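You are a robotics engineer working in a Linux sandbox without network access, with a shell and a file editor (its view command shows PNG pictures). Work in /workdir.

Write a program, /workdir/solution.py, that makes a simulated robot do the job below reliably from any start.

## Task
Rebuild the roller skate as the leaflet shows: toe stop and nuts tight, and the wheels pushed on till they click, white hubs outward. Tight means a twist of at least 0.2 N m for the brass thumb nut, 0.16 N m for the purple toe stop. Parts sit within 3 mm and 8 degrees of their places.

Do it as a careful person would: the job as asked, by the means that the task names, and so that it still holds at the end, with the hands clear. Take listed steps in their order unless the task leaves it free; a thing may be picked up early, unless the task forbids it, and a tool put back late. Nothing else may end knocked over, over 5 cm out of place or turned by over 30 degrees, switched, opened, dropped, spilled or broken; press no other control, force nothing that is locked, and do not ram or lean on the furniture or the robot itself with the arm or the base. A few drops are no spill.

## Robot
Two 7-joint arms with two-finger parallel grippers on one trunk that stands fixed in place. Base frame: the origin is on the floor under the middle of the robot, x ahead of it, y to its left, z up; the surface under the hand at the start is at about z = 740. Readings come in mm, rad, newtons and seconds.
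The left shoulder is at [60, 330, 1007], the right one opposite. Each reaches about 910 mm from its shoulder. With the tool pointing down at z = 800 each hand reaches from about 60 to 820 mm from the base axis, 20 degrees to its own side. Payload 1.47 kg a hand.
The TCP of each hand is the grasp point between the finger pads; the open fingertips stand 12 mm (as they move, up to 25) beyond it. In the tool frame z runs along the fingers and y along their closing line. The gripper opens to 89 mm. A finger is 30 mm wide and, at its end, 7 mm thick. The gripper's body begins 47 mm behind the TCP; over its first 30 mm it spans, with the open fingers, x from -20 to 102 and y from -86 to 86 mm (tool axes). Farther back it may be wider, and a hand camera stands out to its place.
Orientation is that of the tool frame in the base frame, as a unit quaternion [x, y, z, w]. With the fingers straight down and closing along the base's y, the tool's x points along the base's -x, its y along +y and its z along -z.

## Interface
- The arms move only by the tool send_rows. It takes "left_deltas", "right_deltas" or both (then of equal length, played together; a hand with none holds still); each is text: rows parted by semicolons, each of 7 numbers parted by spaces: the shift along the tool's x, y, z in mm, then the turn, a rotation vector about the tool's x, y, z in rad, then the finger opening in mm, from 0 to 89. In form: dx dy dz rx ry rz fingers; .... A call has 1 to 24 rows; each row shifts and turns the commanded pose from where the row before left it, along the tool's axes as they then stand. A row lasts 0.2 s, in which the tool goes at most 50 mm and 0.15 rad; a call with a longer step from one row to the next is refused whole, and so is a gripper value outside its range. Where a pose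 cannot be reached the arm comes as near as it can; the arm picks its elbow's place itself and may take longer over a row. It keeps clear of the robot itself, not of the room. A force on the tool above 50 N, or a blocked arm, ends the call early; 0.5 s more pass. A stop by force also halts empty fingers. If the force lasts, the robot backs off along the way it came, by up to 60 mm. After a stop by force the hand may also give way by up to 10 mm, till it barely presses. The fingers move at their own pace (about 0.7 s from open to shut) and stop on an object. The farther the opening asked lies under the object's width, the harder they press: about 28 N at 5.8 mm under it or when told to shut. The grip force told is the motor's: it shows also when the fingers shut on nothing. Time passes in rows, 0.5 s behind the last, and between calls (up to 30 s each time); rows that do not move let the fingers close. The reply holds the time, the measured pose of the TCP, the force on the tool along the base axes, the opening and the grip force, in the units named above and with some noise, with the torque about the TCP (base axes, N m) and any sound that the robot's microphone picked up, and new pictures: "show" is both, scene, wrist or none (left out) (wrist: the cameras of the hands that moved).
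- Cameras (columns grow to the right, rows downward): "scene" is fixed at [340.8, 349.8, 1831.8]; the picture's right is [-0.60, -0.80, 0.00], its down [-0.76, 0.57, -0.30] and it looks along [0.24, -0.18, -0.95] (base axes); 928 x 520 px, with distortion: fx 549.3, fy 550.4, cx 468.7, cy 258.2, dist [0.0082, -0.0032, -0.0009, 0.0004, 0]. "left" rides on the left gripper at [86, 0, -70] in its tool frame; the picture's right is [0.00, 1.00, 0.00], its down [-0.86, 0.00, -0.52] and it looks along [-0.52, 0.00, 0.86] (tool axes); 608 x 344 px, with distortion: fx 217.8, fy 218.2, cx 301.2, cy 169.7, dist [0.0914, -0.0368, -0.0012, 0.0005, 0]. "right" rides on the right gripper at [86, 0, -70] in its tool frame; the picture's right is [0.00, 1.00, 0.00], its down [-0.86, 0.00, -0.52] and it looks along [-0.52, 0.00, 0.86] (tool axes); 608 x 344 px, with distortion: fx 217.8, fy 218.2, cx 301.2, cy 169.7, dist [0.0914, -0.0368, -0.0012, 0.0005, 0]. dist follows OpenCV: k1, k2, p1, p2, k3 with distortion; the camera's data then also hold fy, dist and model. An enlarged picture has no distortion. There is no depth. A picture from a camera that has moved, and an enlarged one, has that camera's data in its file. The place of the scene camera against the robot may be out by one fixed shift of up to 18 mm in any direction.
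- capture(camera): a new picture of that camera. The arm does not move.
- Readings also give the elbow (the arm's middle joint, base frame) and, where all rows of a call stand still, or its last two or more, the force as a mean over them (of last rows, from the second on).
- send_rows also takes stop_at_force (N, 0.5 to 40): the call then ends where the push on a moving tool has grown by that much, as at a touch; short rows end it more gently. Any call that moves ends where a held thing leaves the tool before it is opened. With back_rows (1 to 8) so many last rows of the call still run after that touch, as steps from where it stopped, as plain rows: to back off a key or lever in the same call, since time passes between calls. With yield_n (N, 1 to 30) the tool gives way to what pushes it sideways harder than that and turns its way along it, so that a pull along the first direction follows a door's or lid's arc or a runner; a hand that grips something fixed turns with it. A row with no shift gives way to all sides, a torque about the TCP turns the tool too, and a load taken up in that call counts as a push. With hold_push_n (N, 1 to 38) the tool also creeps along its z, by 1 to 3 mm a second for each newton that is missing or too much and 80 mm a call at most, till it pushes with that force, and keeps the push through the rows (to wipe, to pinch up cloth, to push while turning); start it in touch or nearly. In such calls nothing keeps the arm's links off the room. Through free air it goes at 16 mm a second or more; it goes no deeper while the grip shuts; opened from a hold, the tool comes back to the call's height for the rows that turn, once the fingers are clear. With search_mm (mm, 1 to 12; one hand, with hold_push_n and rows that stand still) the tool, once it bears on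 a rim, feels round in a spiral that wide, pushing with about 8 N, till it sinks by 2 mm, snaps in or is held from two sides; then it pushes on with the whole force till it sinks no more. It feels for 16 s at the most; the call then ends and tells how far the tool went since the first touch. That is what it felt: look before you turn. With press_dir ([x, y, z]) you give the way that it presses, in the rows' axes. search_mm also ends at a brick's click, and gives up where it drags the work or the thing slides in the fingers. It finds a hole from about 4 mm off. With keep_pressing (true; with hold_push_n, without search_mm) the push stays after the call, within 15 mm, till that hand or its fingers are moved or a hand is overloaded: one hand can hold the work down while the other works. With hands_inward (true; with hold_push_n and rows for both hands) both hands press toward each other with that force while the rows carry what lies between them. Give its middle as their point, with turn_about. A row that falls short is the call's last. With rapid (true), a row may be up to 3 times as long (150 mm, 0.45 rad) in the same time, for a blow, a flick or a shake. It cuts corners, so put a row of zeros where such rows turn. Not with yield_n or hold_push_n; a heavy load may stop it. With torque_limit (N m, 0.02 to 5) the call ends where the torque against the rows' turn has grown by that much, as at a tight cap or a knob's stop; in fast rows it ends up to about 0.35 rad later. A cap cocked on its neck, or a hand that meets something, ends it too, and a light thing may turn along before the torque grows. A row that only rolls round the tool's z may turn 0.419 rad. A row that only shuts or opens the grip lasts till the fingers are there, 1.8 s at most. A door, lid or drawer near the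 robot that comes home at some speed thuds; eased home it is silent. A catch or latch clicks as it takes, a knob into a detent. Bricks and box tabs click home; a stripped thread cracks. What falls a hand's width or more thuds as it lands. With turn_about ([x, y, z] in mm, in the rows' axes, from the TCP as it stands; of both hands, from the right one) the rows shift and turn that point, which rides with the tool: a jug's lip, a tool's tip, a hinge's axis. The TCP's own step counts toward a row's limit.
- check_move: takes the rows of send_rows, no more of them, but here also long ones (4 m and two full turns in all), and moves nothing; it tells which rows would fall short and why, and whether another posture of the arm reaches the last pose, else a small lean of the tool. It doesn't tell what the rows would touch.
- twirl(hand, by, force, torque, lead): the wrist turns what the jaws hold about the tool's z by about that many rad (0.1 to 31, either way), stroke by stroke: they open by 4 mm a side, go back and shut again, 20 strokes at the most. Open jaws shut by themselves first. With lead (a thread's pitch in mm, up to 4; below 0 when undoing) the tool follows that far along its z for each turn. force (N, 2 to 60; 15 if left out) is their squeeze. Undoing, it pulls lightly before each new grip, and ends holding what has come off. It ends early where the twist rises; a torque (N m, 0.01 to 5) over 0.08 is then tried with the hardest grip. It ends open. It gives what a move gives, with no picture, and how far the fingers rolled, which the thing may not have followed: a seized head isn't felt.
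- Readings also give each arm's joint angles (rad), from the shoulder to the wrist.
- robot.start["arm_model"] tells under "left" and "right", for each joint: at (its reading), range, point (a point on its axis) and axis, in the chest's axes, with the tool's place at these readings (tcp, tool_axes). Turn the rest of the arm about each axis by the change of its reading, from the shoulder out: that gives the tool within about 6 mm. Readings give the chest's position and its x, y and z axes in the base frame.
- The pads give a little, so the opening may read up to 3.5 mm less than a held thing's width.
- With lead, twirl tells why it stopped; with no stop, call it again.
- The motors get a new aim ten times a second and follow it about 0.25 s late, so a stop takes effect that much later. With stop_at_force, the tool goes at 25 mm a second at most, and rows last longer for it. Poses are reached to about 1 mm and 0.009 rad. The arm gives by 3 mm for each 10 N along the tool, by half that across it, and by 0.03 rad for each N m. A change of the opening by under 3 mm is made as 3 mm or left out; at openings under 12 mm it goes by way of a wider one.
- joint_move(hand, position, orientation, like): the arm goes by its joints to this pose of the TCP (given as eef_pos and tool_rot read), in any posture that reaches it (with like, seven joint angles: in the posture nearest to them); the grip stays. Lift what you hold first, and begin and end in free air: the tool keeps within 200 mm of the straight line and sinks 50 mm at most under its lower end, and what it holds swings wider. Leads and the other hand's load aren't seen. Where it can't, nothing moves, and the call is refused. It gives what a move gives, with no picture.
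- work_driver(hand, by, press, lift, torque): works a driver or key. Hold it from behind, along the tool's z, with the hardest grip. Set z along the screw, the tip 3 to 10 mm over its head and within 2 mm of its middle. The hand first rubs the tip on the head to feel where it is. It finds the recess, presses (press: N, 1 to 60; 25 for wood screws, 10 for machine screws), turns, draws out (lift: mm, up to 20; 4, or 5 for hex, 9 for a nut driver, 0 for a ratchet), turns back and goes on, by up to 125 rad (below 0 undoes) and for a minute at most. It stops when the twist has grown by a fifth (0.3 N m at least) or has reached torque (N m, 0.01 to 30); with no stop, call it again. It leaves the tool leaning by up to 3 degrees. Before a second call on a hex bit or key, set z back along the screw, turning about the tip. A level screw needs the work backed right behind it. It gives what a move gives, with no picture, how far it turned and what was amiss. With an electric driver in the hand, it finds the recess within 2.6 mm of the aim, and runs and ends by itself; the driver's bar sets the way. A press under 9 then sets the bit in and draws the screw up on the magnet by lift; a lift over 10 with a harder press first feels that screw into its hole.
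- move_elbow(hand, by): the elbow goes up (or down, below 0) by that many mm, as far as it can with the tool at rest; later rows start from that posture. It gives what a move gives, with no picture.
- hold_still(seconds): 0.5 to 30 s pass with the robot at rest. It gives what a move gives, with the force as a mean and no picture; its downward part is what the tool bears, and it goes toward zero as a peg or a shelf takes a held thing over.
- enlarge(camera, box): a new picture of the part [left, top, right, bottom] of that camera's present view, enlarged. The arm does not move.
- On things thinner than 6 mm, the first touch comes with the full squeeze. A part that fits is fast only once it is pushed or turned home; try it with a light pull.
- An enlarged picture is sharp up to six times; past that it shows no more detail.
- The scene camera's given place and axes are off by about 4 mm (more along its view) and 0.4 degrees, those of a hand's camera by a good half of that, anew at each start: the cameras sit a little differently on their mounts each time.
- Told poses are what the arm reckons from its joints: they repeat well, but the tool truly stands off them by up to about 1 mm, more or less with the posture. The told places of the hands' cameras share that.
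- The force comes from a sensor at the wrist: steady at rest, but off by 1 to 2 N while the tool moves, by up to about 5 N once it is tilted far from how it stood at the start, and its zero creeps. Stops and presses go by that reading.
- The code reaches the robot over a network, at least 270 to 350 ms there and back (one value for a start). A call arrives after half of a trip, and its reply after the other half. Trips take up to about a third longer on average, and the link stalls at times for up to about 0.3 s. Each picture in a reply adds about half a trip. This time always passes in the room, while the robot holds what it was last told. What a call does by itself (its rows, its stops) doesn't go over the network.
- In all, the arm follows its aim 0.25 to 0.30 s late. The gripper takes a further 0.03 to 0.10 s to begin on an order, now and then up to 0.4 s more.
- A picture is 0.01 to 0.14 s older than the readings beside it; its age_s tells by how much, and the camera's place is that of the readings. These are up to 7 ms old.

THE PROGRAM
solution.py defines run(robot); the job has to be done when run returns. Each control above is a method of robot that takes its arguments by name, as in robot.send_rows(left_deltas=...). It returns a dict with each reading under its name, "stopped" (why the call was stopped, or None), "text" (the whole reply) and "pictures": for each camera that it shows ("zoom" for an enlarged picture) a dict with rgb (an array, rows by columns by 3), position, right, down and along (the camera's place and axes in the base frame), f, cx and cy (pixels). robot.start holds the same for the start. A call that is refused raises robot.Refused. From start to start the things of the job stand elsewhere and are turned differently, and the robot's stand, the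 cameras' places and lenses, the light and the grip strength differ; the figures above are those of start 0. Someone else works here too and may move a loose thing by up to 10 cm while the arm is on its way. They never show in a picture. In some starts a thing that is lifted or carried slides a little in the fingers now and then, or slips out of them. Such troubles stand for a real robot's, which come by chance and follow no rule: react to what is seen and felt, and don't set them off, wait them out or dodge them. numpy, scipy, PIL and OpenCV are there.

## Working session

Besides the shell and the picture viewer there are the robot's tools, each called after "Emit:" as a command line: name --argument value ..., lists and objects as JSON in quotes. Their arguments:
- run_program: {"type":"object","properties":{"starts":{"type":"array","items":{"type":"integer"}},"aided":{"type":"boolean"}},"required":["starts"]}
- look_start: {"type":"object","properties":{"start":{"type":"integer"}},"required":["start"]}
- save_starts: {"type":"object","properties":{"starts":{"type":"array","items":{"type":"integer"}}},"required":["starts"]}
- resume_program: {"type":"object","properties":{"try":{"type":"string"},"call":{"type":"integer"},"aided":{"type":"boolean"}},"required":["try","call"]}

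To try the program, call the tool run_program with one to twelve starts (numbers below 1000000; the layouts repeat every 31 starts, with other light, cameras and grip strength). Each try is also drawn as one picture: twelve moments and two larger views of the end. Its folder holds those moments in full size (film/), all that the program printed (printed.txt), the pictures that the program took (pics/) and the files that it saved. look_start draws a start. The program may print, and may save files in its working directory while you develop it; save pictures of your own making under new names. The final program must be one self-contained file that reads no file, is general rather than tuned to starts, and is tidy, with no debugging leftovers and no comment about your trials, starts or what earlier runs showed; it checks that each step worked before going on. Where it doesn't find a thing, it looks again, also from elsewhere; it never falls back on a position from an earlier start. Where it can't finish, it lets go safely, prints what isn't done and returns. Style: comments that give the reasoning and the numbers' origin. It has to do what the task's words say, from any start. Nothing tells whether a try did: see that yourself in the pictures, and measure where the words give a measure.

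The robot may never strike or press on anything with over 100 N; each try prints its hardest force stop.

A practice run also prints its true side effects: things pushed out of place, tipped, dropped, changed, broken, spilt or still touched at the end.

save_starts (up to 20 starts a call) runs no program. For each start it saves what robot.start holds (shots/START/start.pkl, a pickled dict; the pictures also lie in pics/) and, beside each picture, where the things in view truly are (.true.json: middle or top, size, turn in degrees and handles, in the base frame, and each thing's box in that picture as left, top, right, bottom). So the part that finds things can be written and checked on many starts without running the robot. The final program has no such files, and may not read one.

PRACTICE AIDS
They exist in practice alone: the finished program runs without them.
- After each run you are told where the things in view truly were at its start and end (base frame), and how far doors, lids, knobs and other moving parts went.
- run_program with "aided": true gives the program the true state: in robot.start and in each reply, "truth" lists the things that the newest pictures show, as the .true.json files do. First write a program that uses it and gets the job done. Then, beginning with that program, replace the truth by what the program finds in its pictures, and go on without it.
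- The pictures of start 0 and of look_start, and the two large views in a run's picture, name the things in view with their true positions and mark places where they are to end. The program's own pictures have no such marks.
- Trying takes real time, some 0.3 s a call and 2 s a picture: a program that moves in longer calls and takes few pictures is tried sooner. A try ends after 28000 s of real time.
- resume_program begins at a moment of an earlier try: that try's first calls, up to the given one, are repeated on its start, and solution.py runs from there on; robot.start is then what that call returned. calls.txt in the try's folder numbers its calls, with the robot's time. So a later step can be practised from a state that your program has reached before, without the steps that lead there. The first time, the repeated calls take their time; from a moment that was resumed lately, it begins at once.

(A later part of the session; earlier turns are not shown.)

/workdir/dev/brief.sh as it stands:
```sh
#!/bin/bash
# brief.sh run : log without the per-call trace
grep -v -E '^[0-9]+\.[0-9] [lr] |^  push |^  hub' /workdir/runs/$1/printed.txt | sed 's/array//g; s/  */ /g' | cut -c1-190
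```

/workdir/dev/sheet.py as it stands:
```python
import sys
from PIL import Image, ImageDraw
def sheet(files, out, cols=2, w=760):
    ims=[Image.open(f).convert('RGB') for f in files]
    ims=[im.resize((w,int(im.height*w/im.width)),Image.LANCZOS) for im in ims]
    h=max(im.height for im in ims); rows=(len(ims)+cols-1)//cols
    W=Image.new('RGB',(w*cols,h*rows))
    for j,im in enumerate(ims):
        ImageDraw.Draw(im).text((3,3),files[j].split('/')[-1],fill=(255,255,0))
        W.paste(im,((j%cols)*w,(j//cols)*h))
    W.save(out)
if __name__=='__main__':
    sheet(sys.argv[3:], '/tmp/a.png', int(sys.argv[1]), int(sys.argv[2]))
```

View /tmp/a.png

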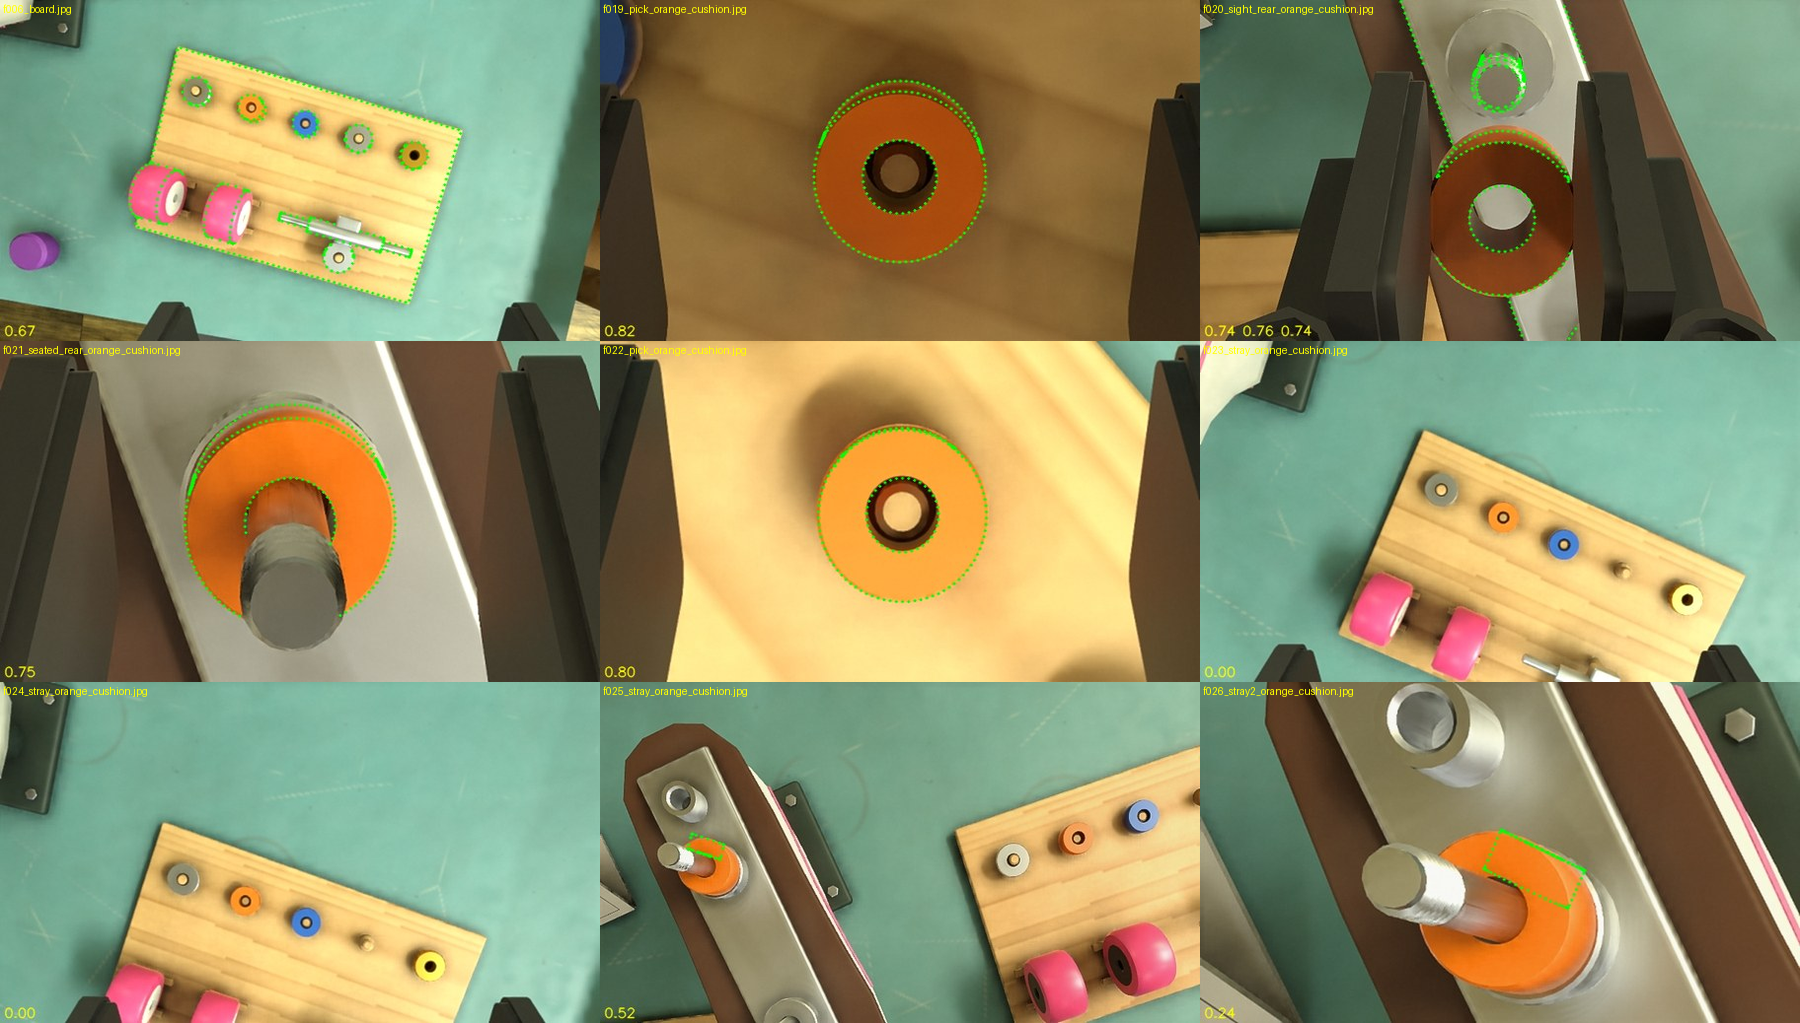

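```bash
cd /workdir/runs/022_start2; ls *.jpg | sed -n 28,48p | tr '\n' ' '; python3 ../../dev/sheet.py 3 600 $(ls *.jpg | sed -n 28,39p); grep -n "front truck" printed.txt | cut -c1-80; sed -n '/== front truck/,/does not go/p' printed.txt | cut -c1-220 | grep -v "ease<"
```

```text
f028_pick_truck.jpg f029_stray_truck.jpg f030_stray2_truck.jpg f031_stray2_truck.jpg f032_pick_truck.jpg f033_sight_front_truck.jpg f034_sight_front_truck.jpg f035_sight_front_truck.jpg f036_stray_truck.jpg f037_stray2_truck.jpg f038_stray2_truck.jpg f039_stray_truck.jpg f040_stray2_truck.jpg f041_stray2_truck.jpg f042_stray_truck.jpg f043_stray2_truck.jpg f044_stray2_truck.jpg f045_stray_truck.jpg f046_stray2_truck.jpg f047_stray2_truck.jpg f048_stray_truck.jpg 209:== front truck: right cost 3.35 from [ 671.48 -333.29  778.16] z [ 0.09 -0.4
218:front truck: the truck slipped out of the fingers; trying again
225:== front truck: right cost 2.42 from [ 673.04 -331.75  770.48] z [ 0.08 -0.0
265:front truck: the truck does not go onto its pin; trying again
== front truck: right cost 3.35 from [ 671.48 -333.29  778.16] z [ 0.09 -0.49 -0.87] -> [ 0.    0.5  -0.87] arc 0
418.8 l move<rise<use p[ 751.8  157.6 1044.3] F[-0.3 -0.1 -0.6] M[-0.06 -0.05  0.05] g25.2 q-0.1 0.6 0.4 1.3 0.3 1.0 -1.7
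421.7 l swing<park<use p[ 435.7  517.3 1110.1] F[-0.3 -0.9  0.1] M[ 0.08 -0.02  0.05] g25.2 q-0.5 -0.6 -0.0 2.3 -0.0 0.9 0.0
424.6 r swing<take<attempt p[ 687.6 -289.3 1045.3] F[0.6 0.1 0.6] M[ 0.03  0.08 -0.04] g34.8 q0.4 0.6 -0.2 1.1 -0.4 1.5 1.6
427.7 r move<take<attempt p[ 687.7 -289.   847.4] F[0.7 0.2 0.4] M[ 0.02  0.11 -0.05] g34.8 q0.4 0.7 -0.2 1.5 -0.4 1.0 1.8
  pick truck 0.82 (array([ 671.6 , -335.17,  778.54]), array([ 0.12, -1.87,  0.38]), array([-0.  , -0.  ,  0.14]))
431.2 r move<take<attempt p[ 687.2 -290.9  806. ] F[0.8 0.2 0.6] M[ 0.02  0.12 -0.06] g34.8 q0.4 0.8 -0.2 1.5 -0.4 1.0 1.9
432.7 r fingers<take<attempt p[ 687.2 -290.7  806. ] F[0.7 0.3 0.5] M[ 0.05  0.11 -0.05] g14.0 q0.4 0.8 -0.2 1.5 -0.5 1.0 1.9
434.5 r move<carry<slide_on p[ 687.3 -291.6  911.8] F[ 0.7  0.1 -0.1] M[-0.01  0.12 -0.05] g0.0 q0.4 0.6 -0.2 1.4 -0.4 1.2 1.8 stopped in row 5 (right hand): the held thing left the tool; the commanded pose is now the me
front truck: the truck slipped out of the fingers; trying again
436.5 r move<rise<use p[ 659.8 -292.4 1045.6] F[0.6 0.3 0.2] M[-0.01  0.1  -0.05] g0.0 q0.4 0.4 -0.2 1.3 -0.4 1.4 1.7
439.5 r swing<overlook<hunt p[ 642.5 -294.3 1045.4] F[0.5 0.3 0.4] M[-0.03  0.11 -0.02] g0.0 q0.1 0.0 -0.1 1.9 0.0 0.7 -0.0
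441.4 r fingers<overlook<hunt p[ 642.6 -294.1 1045.6] F[0.5 0.3 0.1] M[-0.03  0.09 -0.02] g88.8 q0.1 0.0 -0.1 1.9 0.0 0.7 0.0
  stray truck 0.5 (array([ 669.02, -337.24,  759.3 ]), array([ 0.3 ,  0.06, -0.95]))
450.8 r move<pick_out<hunt p[ 575.9 -494.4 1046. ] F[0.6 0.5 0.2] M[-0.06  0.1  -0.03] g88.8 q-0.1 -0.1 -0.3 2.1 0.2 0.8 -0.5
  two looks 0.33 [ 677.29 -331.39  761.49] [-0.35 -0.46  0.81] free 0.46 [ 673.04 -331.75  770.48] [-0.18 -0.29  0.94]
== front truck: right cost 2.42 from [ 673.04 -331.75  770.48] z [ 0.08 -0.08 -0.99] -> [ 0.16  0.34 -0.92] arc 0
456.7 r swing<take<attempt p[ 686.4 -301.9 1045.9] F[0.6 0.3 0.2] M[-0.03  0.1   0.  ] g88.8 q0.1 0.5 -0.1 1.2 -0.0 1.4 1.4
459.1 r move<take<attempt p[ 686.  -301.5  845. ] F[0.7 0.2 0.3] M[-0.03  0.13  0.  ] g34.0 q0.1 0.6 -0.0 1.6 -0.1 0.9 1.5
  pick truck 0.44 (array([ 673.09, -332.93,  770.52]), array([ 0.05, -1.18,  0.04]), array([0.  , 0.  , 0.39]))
462.2 r move<take<attempt p[ 686.1 -302.2  813.1] F[0.7 0.3 0.2] M[-0.03  0.12 -0.01] g34.0 q0.1 0.6 -0.0 1.6 -0.1 0.8 1.5
463.7 r fingers<take<attempt p[ 686.  -302.1  813.1] F[0.7 0.4 0.4] M[-0.04  0.13 -0.01] g14.0 q0.1 0.6 -0.0 1.6 -0.1 0.8 1.5
469.4 r move<carry<slide_on p[ 661.   -66.5 1035.3] F[ 0.6  0.3 -0.9] M[-0.07  0.13  0.02] g14.0 q0.1 0.4 0.3 1.4 -0.1 1.1 -0.2
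472.5 r move<carry<slide_on p[ 647.9   51.7 1004. ] F[ 0.6  0.2 -0.8] M[-0.06  0.1   0.04] g14.0 q0.1 0.6 0.6 1.3 -0.1 1.0 -1.0
  held 0.37 [0.22 0.45 0.04] [0.01 0.01 0.08] slid 0.45 [ 1.21 -1.47  7.62] [-12.98   2.39   2.66]
  host 0.68 [ 1.55 -0.43  0.59] pin 0.49 [-0.16 -0.17 -0.  ]
475.3 r move<slide_on<attempt p[649.6  77.8 997.1] F[ 0.7  0.5 -0.1] M[-0.11  0.12  0.02] g14.0 q0.4 0.9 0.4 0.8 -0.3 1.4 -0.9
479.6 r press<slide_on<attempt p[649.2  77.8 993.1] F[-2.1 -1.9  5.3] M[0.   0.05 0.03] g14.0 q0.4 0.8 0.4 0.8 -0.3 1.3 -0.8
  pressed 32.16 [ 1.69  0.59 29.14]
495.1 r press<slide_on<attempt p[648.8  77.2 976.7] F[0.2 0.6 0.6] M[0.   0.1  0.04] g14.0 q0.4 0.8 0.4 0.9 -0.3 1.3 -0.8 the right tool went since the first touch: [0.5, 0.2, -3.4] stopped in row 2 (right hand): it sank
  felt 15.82 [ 0.62  0.55 15.82]
497.4 r move<slide_on<attempt p[ 648.9   60.3 1005.6] F[ 0.5  0.2 -0.8] M[-0.06  0.08  0.01] g14.0 q0.4 0.8 0.4 0.9 -0.3 1.3 -0.9
  held 0.51 [-0.84 -0.22  0.04] [0.01 0.09 0.21] slid 0.63 [-1.11 -0.71  0.74] [-3.88  2.71  0.38]
  host 0.71 [1.56 0.28 0.86] pin 0.56 [-0.04 -0.06 -0.  ]
499.8 r move<slide_on<attempt p[ 648.7   72.5 1004.6] F[ 0.4  0.2 -0.5] M[-0.05  0.07  0.01] g14.0 q0.5 1.0 0.3 0.4 -0.3 1.6 -0.9 right hand out of reach, approached as far as the arm can: row 3 (row 3: the arm is stretc
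504.1 r press<slide_on<attempt p[648.9  72.2 995.3] F[-2.4 -2.3  5.5] M[0.09 0.04 0.06] g14.0 q0.5 0.9 0.4 0.7 -0.3 1.5 -0.9
  pressed 32.73 [ 1.09  7.11 32.61]
513.4 r press<slide_on<attempt p[646.3  69.5 983.7] F[0.4 0.  1.2] M[-0.02  0.08  0.01] g13.6 q0.4 0.8 0.4 0.9 -0.3 1.3 -0.9 the right tool went since the first touch: [-2.2, -2.2, -11.5] stopped in row 2 (right hand): i
  felt 22.64 [ 3.14  8.08 22.64]
516.1 r move<slide_on<attempt p[ 647.    60.2 1007.4] F[ 0.6  0.4 -0.4] M[-0.08  0.11  0.01] g13.6 q0.6 1.0 -0.2 0.4 0.2 1.6 -1.0
  held 0.29 [-0.2   3.05  1.67] [-0.01  0.    0.06] slid 0.41 [-0.16 -0.11  9.41] [-0.33  2.37  0.29]
  host 0.69 [ 1.38 -0.12  0.9 ] pin 0.52 [ 0.12 -0.16  0.  ]
518.2 r move<slide_on<attempt p[ 647.    60.3 1007.4] F[ 0.7  0.2 -0.4] M[-0.05  0.12  0.01] g13.6 q0.6 1.0 -0.2 0.4 0.2 1.6 -1.0 right hand out of reach, approached as far as the arm can: row 1 (row 1: the arm is stretc
522.4 r press<slide_on<attempt p[647.4  60.2 982. ] F[-1.4 -2.6  4.4] M[0.08 0.06 0.03] g14.0 q0.7 0.9 -0.3 0.8 0.2 1.4 -1.1
  pressed 27.57 [ 3.61 19.76 25.22]
542.5 r press<slide_on<attempt p[644.1  56.4 957.9] F[1.4 1.8 4.3] M[ 0.18  0.09 -0.02] g13.6 q0.7 0.8 -0.2 0.9 0.2 1.3 -1.0 the right tool went since the first touch: [-2.4, -3.3, -4.9]
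  felt 3.66 [ 6.07 23.3   3.46]
548.2 r move<slide_on<attempt p[645.6  57.1 999.9] F[ 0.6  0.4 -0.2] M[-0.08  0.12  0.  ] g13.6 q0.7 0.9 -0.2 0.6 0.2 1.5 -1.0 right hand out of reach, approached as far as the arm can: row 7 (row 7: the arm is stretched
front truck: the truck does not go onto its pin; trying again
```

View /tmp/a.png

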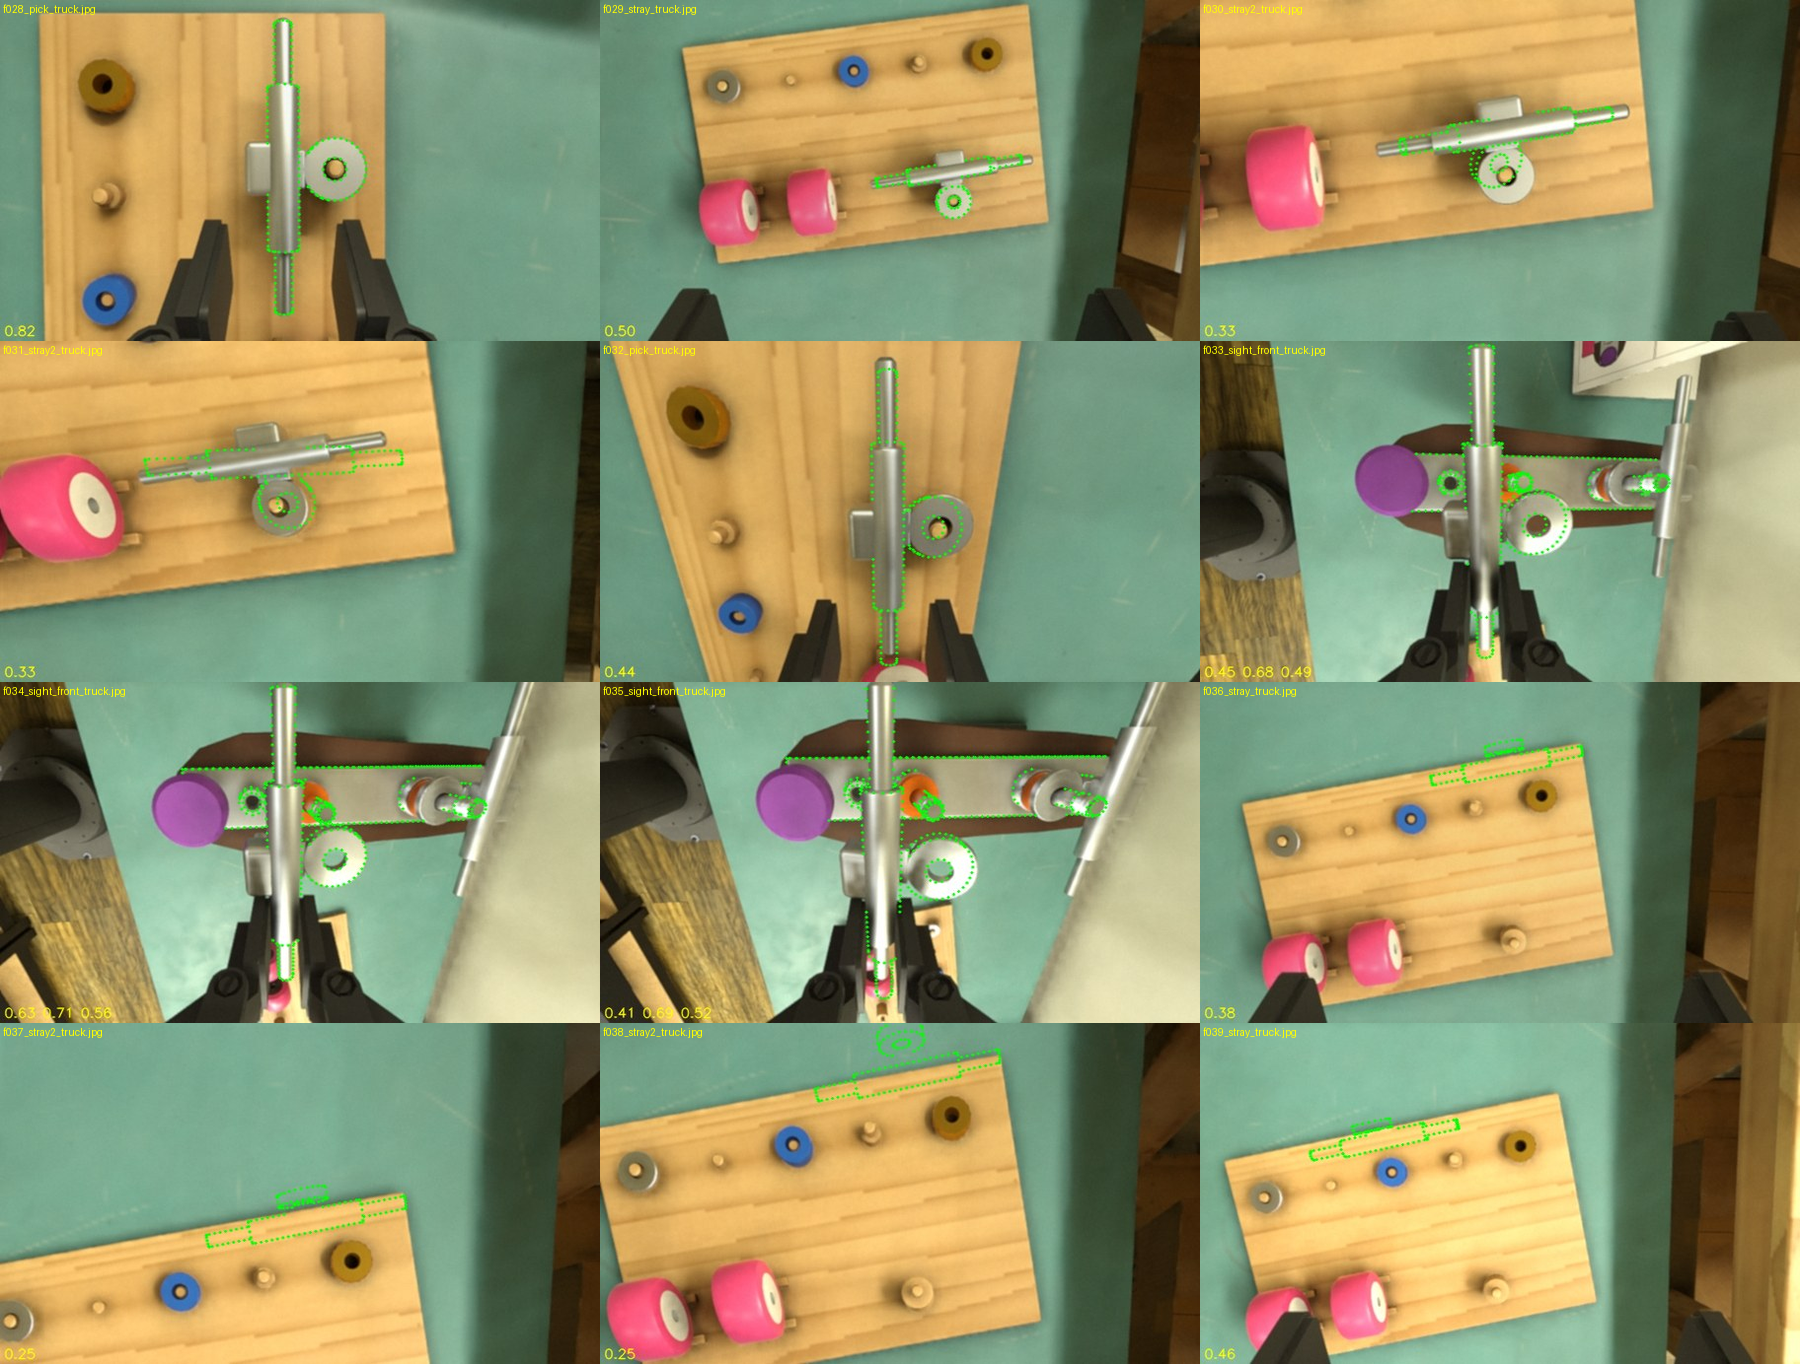

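```bash
cd /workdir/runs; sed -n '265,275p' 022_start2/printed.txt | cut -c1-260; ../dev/brief.sh 022_start3 | grep -v CHECKP | sed 's/\[ */[/g; s/(\[/[/g; s/\])/]/g' | cut -c1-150
```

```text
front truck: the truck does not go onto its pin; trying again
549.7 r move<carry<lay_down p[ 644.1   56.7 1009.6] F[ 0.6  0.2 -0.4] M[-0.07  0.11  0.  ] g13.6 q0.6 1.0 -0.2 0.4 0.2 1.6 -1.0 right hand out of reach, approached as far as the arm can: row 2 (row 2: the arm is stretched; short by 8.0 mm and 0.0 rad)
550.8 r move<carry<lay_down p[ 643.6   56.7 1009.6] F[ 0.7  0.2 -0.3] M[-0.06  0.13  0.01] g13.6 q0.6 1.0 -0.2 0.4 0.2 1.6 -1.0 right hand out of reach, approached as far as the arm can: row 1 (row 1: the arm is stretched; short by 15.0 mm and 0.122 rad)
552.1 r move<lay_down<empty_hand p[ 645.    59.3 1002.4] F[ 0.8  0.1 -0.7] M[-0.04  0.13  0.01] g13.6 q0.6 1.1 -0.2 0.3 0.1 1.7 -1.0 right hand out of reach, approached as far as the arm can: row 1 (row 1: the arm is stretched; short by 17.0 mm and 0.0 rad)
553.4 r fingers<lay_down<empty_hand p[ 645.    59.4 1002.7] F[0.7 0.2 0.7] M[-0.03  0.11  0.01] g25.2 q0.6 1.1 -0.2 0.3 0.1 1.7 -1.0
557.3 r move<rise<use p[ 567.5  -40.9 1197.5] F[0.6 0.2 0.7] M[-0.03  0.11  0.01] g25.2 q0.7 0.8 -1.0 0.3 0.8 2.1 -1.2 right hand out of reach, approached as far as the arm can: row 7 (row 7: the arm is stretched; short by 9.0 mm and 0.0 rad)
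560.1 r swing<overlook<hunt p[ 694.3 -322.6 1045.9] F[0.9 0.3 0.5] M[-0.04  0.16 -0.01] g25.2 q0.0 0.2 0.0 1.7 -0.0 0.8 0.0
561.5 r fingers<overlook<hunt p[ 694.6 -322.7 1045.5] F[0.9 0.2 0.6] M[-0.03  0.17  0.  ] g88.8 q0.0 0.2 -0.0 1.7 0.0 0.8 -0.0
  stray truck 0.38 (array([ 826.63, -323.27,  790.75]), array([-0.97, -0.2 , -0.15]))
573.2 r move<pick_out<hunt p[ 573.7 -355.  1045.4] F[0.9 0.4 0.7] M[-0.05  0.18 -0.02] g88.8 q-0.0 -0.2 -0.0 2.2 0.0 0.7 -0.1
  two looks 0.25 [ 827.16 -323.18  790.8 ] [-0.97 -0.2  -0.12] free 0.28 [ 827.31 -325.71  786.58] [-0.97 -0.2  -0.17]
calib left 0.53 [-3.01 -4.83 0.96]
calib right 0.56 [2.92 0.26 -2.1 ]
skate 0.71 [719.85 109.55 902.44] [-0.04 -0.1 -0.08]
board 1 0.55 [708.16 452.51 750.89] [0. 0. 2.13]
board -1 0.68 [762.57 -241.58 750.78] [-0. 0. 20.98]
 stray toe stop 0.67 ([658.16, -46.18, 764.62], [0., -0., -1.])
 two looks 0.87 [658.39 -46.43 755.7 ] [-0.01 0.01 1. ] free 0.87 [658.42 -46.47 755.72] [-0.01 0.01 1. ]
== toe stop: left cost 2.78 from [658.39 -46.43 755.7 ] z [0.64 -0.12 -0.76] -> [0.11 0.63 -0.77] arc 200
 pick toe stop 0.7 ([657.62, -47.8 , 755.93], [-0.77, -1.37, 0.23], [-0., -0., -0.])
 held 0.66 [-0.34 0.18 0. ] [-0.01 -0.02 0. ] slid 0.69 [0.08 0.15 0.46] [-0.26 -2.09 0.02]
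 host 0.67 [-1.63 0.42 0.41] pin 0.57 [0.12 -0.01 -0. ]
 felt 4.0 [-0.36 -0.43 4. ]
 stroke 0 0.27 7.3 False 200 [-1.1 -0.14 3.39] F [2.3 -3. -5.8] twist 0.048 38.1
 stroke 1 0.27 6.3 False 200 [-1.56 -0.11 6.64] F [1.8 -1.8 4.7] twist -0.011 38.1
 stroke 2 0.27 5.3 False 200 [-1.17 0.12 5.34] F [-0.4 -1. 5.3] twist 0.018 37.5
 stroke 3 0.27 4.3 False 200 [-1.05 -0.08 4.26] F [1.2 -1.3 3.1] twist 0.001 37.5
 stroke 4 0.27 3.3 False 200 [-1.38 -0.22 3.35] F [-0.3 0. 6. ] twist 0.019 37.3
 stroke 5 0.27 2.3 False 200 [-1.71 -0. 2.14] F [2.1 -1.7 2.8] twist 0.041 37.3
 stroke 6 0.27 1.3 False 200 [-1.44 -0.2 1.46] F [-0.1 -0.8 3.2] twist 0.037 37.5
 stroke 7 0.27 0.3 True 28 [-0.5 -0.54 1.93] F [1.6 -0.9 1.4] twist -0.152 37.5
 stroke 8 snug 0.27 0.16 True 9 [-0.4 -0.3 1.34] F [0.4 0. 0.8] twist -0.17 37.3
 seated 0.66 [-0.22 -0.39 -0.51] [-0.76 0.98 -0. ]
== lower rear steel washer: left cost 1.18 from [706.12 507.47 761.39] z [0.49 0.11 -0.87] -> [0.47 -0.17 -0.87] arc 0
 pick steel washer 0.66 ([705.76, 508.19, 762.56], [-0.35, 0.72, 1.17], [-0., 0., 0.])
 held 0.73 [-0.59 -0.12 0.03] [-0.01 0.08 -0. ] slid 0.74 [-0.65 -0.13 -0.1 ] [-0.21 1.42 0.01]
 host 0.68 [-0.12 0.28 0.27] pin 0.55 [0.04 0.04 0. ]
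 pressed -0.25 [0.12 -0.41 -0.15]
 seated 0.69 [0.18 0.19 0.48] [-1.07 1.25 0. ]
== lower front steel washer: right cost 1.19 from [782.26 -292.93 761.28] z [0.5 0.01 -0.87] -> [0.39 0.32 -0.87] arc 0
 pick steel washer 0.81 ([781.8 , -293.5 , 762.26], [-0.47, -0.56, 0.98], [-0., 0., -0.])
 held 0.75 [-0.68 0.27 0.06] [0.01 0.11 -0. ] slid 0.79 [-0.75 0.3 -0.15] [0.16 2.01 0.02]
 host 0.82 [-0.31 0.99 0.81] pin 0.83 [-0.01 -0.07 0. ]
 pressed 37.97 [0.07 0.02 37.97]
 felt -0.41 [-1.71 0.52 -0.41]
 seated 0.72 [-0.65 -0.08 0.82] [0.14 -0.42 -0. ]
== rear orange cushion: left cost 1.39 from [710.21 397.55 756.89] z [0.46 0.19 -0.87] -> [0.47 -0.17 -0.87] arc 0
 pick orange cushion 0.7 ([709.13, 397.66, 756.23], [-1.08, 0.11, -0.67], [0., -0., -0.])
 held 0.62 [-0.3 -0.39 -0.09] [0.05 0.02 0. ] slid 0.71 [-1.73 -0.84 -4.22] [-1. 2. 0.07]
 host 0.65 [-0.02 0.47 0.48] pin 0.63 [-0.01 -0. 0.01]
 pressed 40.49 [-1.35 1.15 40.89]
 felt -4.5 [-1.29 -0.19 -4.5 ]
 seated 0.69 [0.43 0.38 1.56] [-2.21 -1.28 0. ]
== front orange cushion: right cost 1.60 from [742.88 -190.23 756.78] z [0.5 0.01 -0.87] -> [0.39 0.32 -0.87] arc 0
 pick orange cushion 0.73 ([741.99, -191.23, 755.83], [-0.89, -1.01, -0.96], [-0., -0., 0.])
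 held 0.64 [-0.69 0.08 -0.06] [0. 0.04 0. ] slid 0.74 [-2.32 0.15 -4.16] [0.17 1.93 -0.01]
 host 0.78 [-0.3 1.14 1.05] pin 0.7 [0.04 -0.1 0.01]
 pressed 40.38 [0.27 0.49 40.38]
 felt -4.91 [-1.67 1.22 -4.91]
 seated 0.75 [0.47 -0. 0.97] [0.16 -0.13 0. ]
== rear truck: left cost 2.70 from [588.71 516.12 778.09] z [0.31 -0.49 -0.81] -> [0.3 -0.5 -0.81] arc 0
 pick truck 0.7 ([587.35, 516.1 , 778.45], [-1.36, -0.01, 0.35], [-0. , -0. , -0.06])
 held 0.7 [-0.39 0.04 -0.12] [0.04 0. -0.14] slid 0.71 [-0.47 0.05 0.11] [0.08 0.4 -0.21]
 host 0.73 [-0.44 -0.07 0.45] pin 0.61 [-0.19 0.3 -0. ]
 pressed -0.67 [-0.39 0.18 -0.87]
 seated 0.67 [-0.45 0.59 -0.25] [-0.15 -0.8 -1.02]
== front truck: right cost 3.10 from [677.67 -346.96 777.98] z [0.04 -0.52 -0.85] -> [0.15 0.5 -0.85] arc 0
 pick truck 0.84 ([676.3 , -348.93, 778.25], [-1.38, -1.97, 0.26], [-0. , -0. , 0.04])
 held 0.79 [-0.29 1.19 0.09] [0.02 -0.05 0.15] slid 0.8 [-0.03 1.2 0.46] [-0.07 -0.78 0.25]
 host 0.79 [-1.86 1.02 0.16] pin 0.73 [0.05 -0.13 -0. ]
 pressed -0.5 [1.1 0.52 -0.38]
 seated 0.72 [0.6 0.06 0.37] [-0.66 -0.71 0.43]
== rear blue cushion: left cost 1.32 from [708.16 452.51 756.39] z [0.64 0.02 -0.77] -> [0.64 -0. -0.76] arc 0
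 pick blue cushion 0.83 ([707.28, 453.27, 756.97], [-0.89, 0.76, 0.58], [-0., 0., -0.])
 held 0.78 [-0.6 0.28 -0.15] [-0.08 0.03 -0. ] slid 0.83 [-0.66 0.22 -1.11] [-1.16 -0.75 0.04]
 host 0.83 [-0.66 0.47 1.38] pin 0.74 [-0.02 0.05 0. ]
 pressed -1.32 [-0.05 -0.23 -1.21]
 seated 0.86 [0.3 0.44 0.29] [-1.18 -0.32 -0. ]
== front blue cushion: right cost 1.59 from [762.57 -241.58 756.28] z [0.55 0.33 -0.77] -> [0.63 0.11 -0.77] arc 0
 pick blue cushion 0.9 ([761.85, -241.92, 757.81], [-0.73, -0.34, 1.53], [-0., 0., -0.])
 held 0.81 [-0.65 -0.28 -0.15] [0.02 0.06 0. ] slid 0.86 [-0.82 -0.24 -1.69] [0.24 -1.81 -0. ]
 host 0.82 [-0.54 0.03 0.41] pin 0.72 [0.02 -0.13 0. ]
 pressed -0.31 [-0.09 0.14 -0.3 ]
 seated 0.9 [0.56 -0.65 1.52] [-0.66 0.55 0. ]
== upper rear steel washer: left cost 1.29 from [712.25 342.59 761.39] z [0.5 0.02 -0.87] -> [0.49 -0.09 -0.87] arc 0
 pick steel washer 0.66 ([711.9 , 342.89, 762.96], [-0.35, 0.31, 1.56], [-0., 0., 0.])
 held 0.77 [-0.37 0.44 0.02] [-0.01 0.06 -0. ] slid 0.78 [-0.44 0.42 -0.2 ] [-0.31 1.17 0.01]
 host 0.81 [-0.28 0.59 0.8 ] pin 0.69 [0.03 0.02 0.01]
 pressed -0.7 [-0.03 -0.36 -0.6 ]
 seated 0.69 [0.35 0.56 0.05] [-0.45 0.33 -0. ]
== upper front steel washer: right cost 1.11 from [723.19 -138.87 761.28] z [0.63 -0.1 -0.77] -> [0.61 0.22 -0.77] arc 0
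 pick steel washer 0.92 ([722.66, -139.95, 763.21], [-0.54, -1.07, 1.92], [0., 0., 0.])
 held 0.7 [-1.52 -0.02 -0.12] [-0. 0.03 0. ] slid 0.75 [-2.7 0. -4.88] [0.17 18.92 -0.08]
 host 0.88 [-0.61 0.14 0.61] pin 0.86 [-0.01 -0.12 0.01]
 pressed -0.57 [-0.04 0.43 -0.59]
 seated 0.71 [0.02 -0.31 1.14] [-0.12 0.79 -0. ]
== rear brass thumb nut: left cost 4.17 from [703.96 565.43 756.39] z [0.6 0.24 -0.77] -> [0.42 0.49 -0.77] arc 130
 pick brass thumb nut 0.49 ([702.97, 566.15, 757.2 ], [-0.99, 0.71, 0.81], [-0., 0., -0.])
 held 0.56 [-0.71 0.41 -0.08] [0.03 -0.04 0. ] slid 0.58 [-0.6 0.35 -0.06] [-0.42 -1.44 0.02]
 host 0.85 [-1.21 0.38 0.8 ] pin 0.76 [0. 0.01 0. ]
 felt 10.02 [-0.24 -0.5 10.02]
 stroke 0 0.31 8.7 False 130 [-0.23 -0.55 9.51] F [1.4 -0.1 3.6] twist 0.045 25.7
 stroke 1 0.31 8.16 False 130 [0.16 0.03 7.79] F [3.4 0.4 2.2] twist -0.02 26.7
 stroke 2 0.31 7.62 False 130 [-0.25 -0.39 7.19] F [4.3 -0.1 1.7] twist -0.002 25.7
 stroke 3 0.31 7.08 False 130 [0.2 0.11 6.68] F [1.7 0.7 2.9] twist 0.019 26.7
 stroke 4 0.31 6.54 False 130 [-0.45 -0.54 5.8 ] F [4.4 -2. 1.7] twist 0.02 25.7
 stroke 5 0.31 5.99 False 130 [-0.09 0.08 5.59] F [1.3 0.9 2.4] twist 0.0 26.7
 stroke 6 0.31 5.45 False 129 [0.4 0.42 4.81] F [-0.4 1.3 3.1] twist 0.019 25.7
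 stroke 7 0.31 4.92 False 130 [0.08 0.12 4.53] F [1.7 0.9 2.5] twist 0.018 26.7
 stroke 8 0.31 4.37 False 130 [-0.17 -0.44 3.32] F [3.4 0.7 2.5] twist -0.01 25.7
 stroke 9 0.31 3.83 False 130 [-0.03 0.03 3.2 ] F [2.2 1. 2.5] twist 0.006 26.7
 stroke 10 0.31 3.29 False 130 [-0.01 0.02 2.38] F [1.4 0.8 2.6] twist 0.021 25.7
 stroke 11 0.31 2.75 False 130 [-0.3 -0.38 2.01] F [4.3 -0.6 2. ] twist 0.008 26.7
 stroke 12 0.31 2.21 False 130 [0.6 0.34 0.92] F [3.7 0.7 0.8] twist 0.017 25.7
 stroke 13 0.31 1.67 False 130 [-0.01 -0.06 0.9 ] F [3. 0.9 2.5] twist 0.003 26.7
 stroke 14 0.31 1.13 False 129 [0.37 0.46 0.32] F [2.5 1.1 2. ] twist -0.018 25.9
 stroke 15 0.31 0.59 False 130 [0.08 0.07 0.41] F [4.3 1. 1. ] twist 0.015 26.7
 stroke 16 0.31 0.05 True 129 [0.89 0.74 0.28] F [2.7 0.9 1.3] twist -0.039 25.7
 stroke 17 snug 0.31 -0.48 True 49 [-0.87 -0.29 1.32] F [0.4 -0.9 0.5] twist -0.008 25.9
 seated 0.54 [0.58 -0.69 0.42] [-0.17 -0.12 0. ]
== front brass thumb nut: right cost 4.67 from [803.03 -347.09 756.28] z [0.64 0.01 -0.77] -> [0. 0.64 -0.77] arc 110
 pick brass thumb nut 0.68 ([802.51, -348.01, 756.69], [-0.52, -0.92, 0.41], [-0., 0., -0.])
 held 0.6 [-1.05 -0.1 -0.01] [-0.02 0.01 -0. ] slid 0.69 [-0.96 -0.11 1.1 ] [-0.28 0.47 -0.02]
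 host 0.79 [-2.14 0.92 0.8 ] pin 0.6 [0.05 0.06 -0. ]
 felt 8.67 [0.01 -0.46 8.63]
 stroke 0 0.31 8.7 False 110 [-0.71 -0.98 8.25] F [0.6 -1.8 -1.2] twist 0.075 25.7
 stroke 1 0.31 8.24 False 110 [-0.9 -0.32 8.03] F [-0.9 -1.2 0.9] twist 0.079 25.7
 stroke 2 0.31 7.78 False 110 [-0.63 -0.27 8.44] F [-1.1 -1.3 1.8] twist 0.12 25.7
 stroke 3 0.31 7.32 False 110 [-0.86 -0.69 7.63] F [0. -1.6 1.6] twist 0.059 25.7
 stroke 4 0.31 6.86 False 110 [-0.83 -0.95 7.24] F [0.8 -1.3 1.4] twist 0.076 25.7
 stroke 5 0.31 6.41 False 110 [-0.7 -0.8 6.63] F [0.5 -1.9 1.3] twist 0.099 25.7
 stroke 6 0.31 5.95 False 110 [-0.83 -0.71 6.45] F [-0.5 -1.8 1.2] twist 0.019 25.7
 stroke 7 0.31 5.49 False 110 [-0.87 -0.64 5.74] F [-0.1 -1.6 1.8] twist 0.038 25.7
 stroke 8 0.31 5.03 False 110 [-0.64 -0.69 5.05] F [-0.3 -2.2 1.3] twist 0.03 25.7
 stroke 9 0.31 4.57 False 110 [-0.82 -0.68 5.23] F [-0.2 -1.9 1.7] twist 0.007 25.7
 stroke 10 0.31 4.11 False 110 [-1.05 -0.67 3.91] F [-1.2 -1.5 1.7] twist 0.079 25.7
 stroke 11 0.31 3.65 False 110 [-0.68 -0.59 3.73] F [-1.4 -1.2 1.4] twist 0.039 25.7
 stroke 12 0.31 3.2 False 110 [-0.91 -0.26 3.32] F [-0.9 -1.2 1.6] twist 0.048 25.7
 stroke 13 0.31 2.74 False 110 [-0.68 -0.35 2.99] F [-1.2 -1. 1.6] twist 0.067 25.7
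 stroke 14 0.31 2.28 False 110 [-0.57 0.15 1.62] F [-0.8 -2.4 -0.5] twist 0.074 25.7
 stroke 15 0.31 1.82 False 110 [-0.7 -0.5 2.3] F [-1.1 -0.6 1.6] twist 0.086 25.7
 stroke 16 0.31 1.36 False 110 [-0.62 -0.29 1.73] F [-0.8 -0.2 1.7] twist 0.075 25.7
 stroke 17 0.31 0.9 False 110 [-0.63 0.06 1.12] F [-0.4 -1.1 2.4] twist 0.098 25.7
 stroke 18 0.31 0.44 False 110 [-0.53 -0.18 1.41] F [-1.8 -2.1 1.9] twist 0.115 25.7
 stroke 19 0.31 -0.01 True 102 [-0.78 -0.08 1.43] F [0.2 0.3 0.5] twist 0.022 25.7
 stroke 20 snug 0.31 -0.44 True 4 [0.89 -0.23 0.38] F [-1.3 -1.9 0.7] twist -0.002 26.5
 seated 0.64 [0.17 -1.13 1.03] [-1.14 0.27 -0. ]
== rear left wheel: left cost 2.85 from [607.43 335.69 780.89] z [0.18 -0.22 -0.96] -> [0.63 -0.24 -0.74] arc 0
 pick wheel 0.52 ([606.14, 334.35, 781.51], [-1.29, -1.33, 0.62], [-0. , -0. , -0.03])
 held 0.69 [-0.15 -0.04 -0.27] [0. -0.01 -0. ] slid 0.7 [-0.56 -0.08 0.01] [0.04 -0.17 0. ]
 host 0.66 [-0.55 -0.3 0.84] pin 0.48 [0.1 -0. 0.07]
 pressed 0.56 [-0.38 -0.49 0.52]
 seated 0.55 [-0.44 -0.46 0.09] [-0.1 0. 0. ]
== rear right wheel: right cost 3.28 from [624.08 -173.66 780.78] z [-0.15 0.39 -0.91] -> [0.71 0.41 -0.57] arc 0
 pick wheel 0.58 ([621.53, -173.12, 781.61], [-2.55, 0.54, 0.82], [0. , 0. , 0.07])
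 held 0.76 [-0.04 0.31 0.03] [0.03 -0.09 0. ] slid 0.78 [-0.83 0.24 0.27] [0.2 -0.53 0. ]
 host 0.77 [-1.2 0.37 -0.62] pin 0.41 [-0.08 -0.01 0.01]
 pressed 21.53 [0.21 0.15 21.53]
 felt 0.21 [0.28 -0.65 0.33]
 seated 0.55 [-0.12 -0.86 -0.58] [0.85 -1.49 0. ]
== front right wheel: right cost 2.80 from [648.42 -237.15 780.78] z [0.08 0.27 -0.96] -> [0.62 0.24 -0.75] arc 0
 pick wheel 0.59 ([645.96, -236.57, 781.79], [-2.46, 0.58, 1.01], [0. , 0. , 0.12])
 held 0.74 [-0.1 0.29 -0.36] [-0.01 -0.17 0. ] slid 0.76 [-0.19 0.2 -0.4 ] [0.1 -0.74 0. ]
 host 0.79 [-0.25 -0.01 -0.33] pin 0.41 [-0.18 -0.01 0.06]
 pressed 26.62 [0.65 0.83 26.51]
 felt 0.38 [1.23 0.74 0.46]
 seated 0.64 [1.18 -0.36 -0.93] [-0.32 0.89 -0. ]
== front left wheel: left cost 2.73 from [604.91 403.64 780.89] z [0.18 -0.22 -0.96] -> [0.62 -0.21 -0.76] arc 0
 pick wheel 0.52 ([603.7 , 402.66, 781.23], [-1.2 , -0.98, 0.33], [-0. , -0. , 0.09])
 held 0.7 [-0.18 0.3 -0.46] [-0. -0.08 -0. ] slid 0.7 [-0.45 0.25 -0.32] [0.09 -0.51 0. ]
 host 0.72 [1.55 0.19 0.36] pin 0.44 [0.03 0. 0.16]
 pressed 0.76 [-0.64 -0.88 0.66]
 seated 0.55 [0.68 -1.67 -1.16] [1.49 0.24 0. ]
ALL DONE
```

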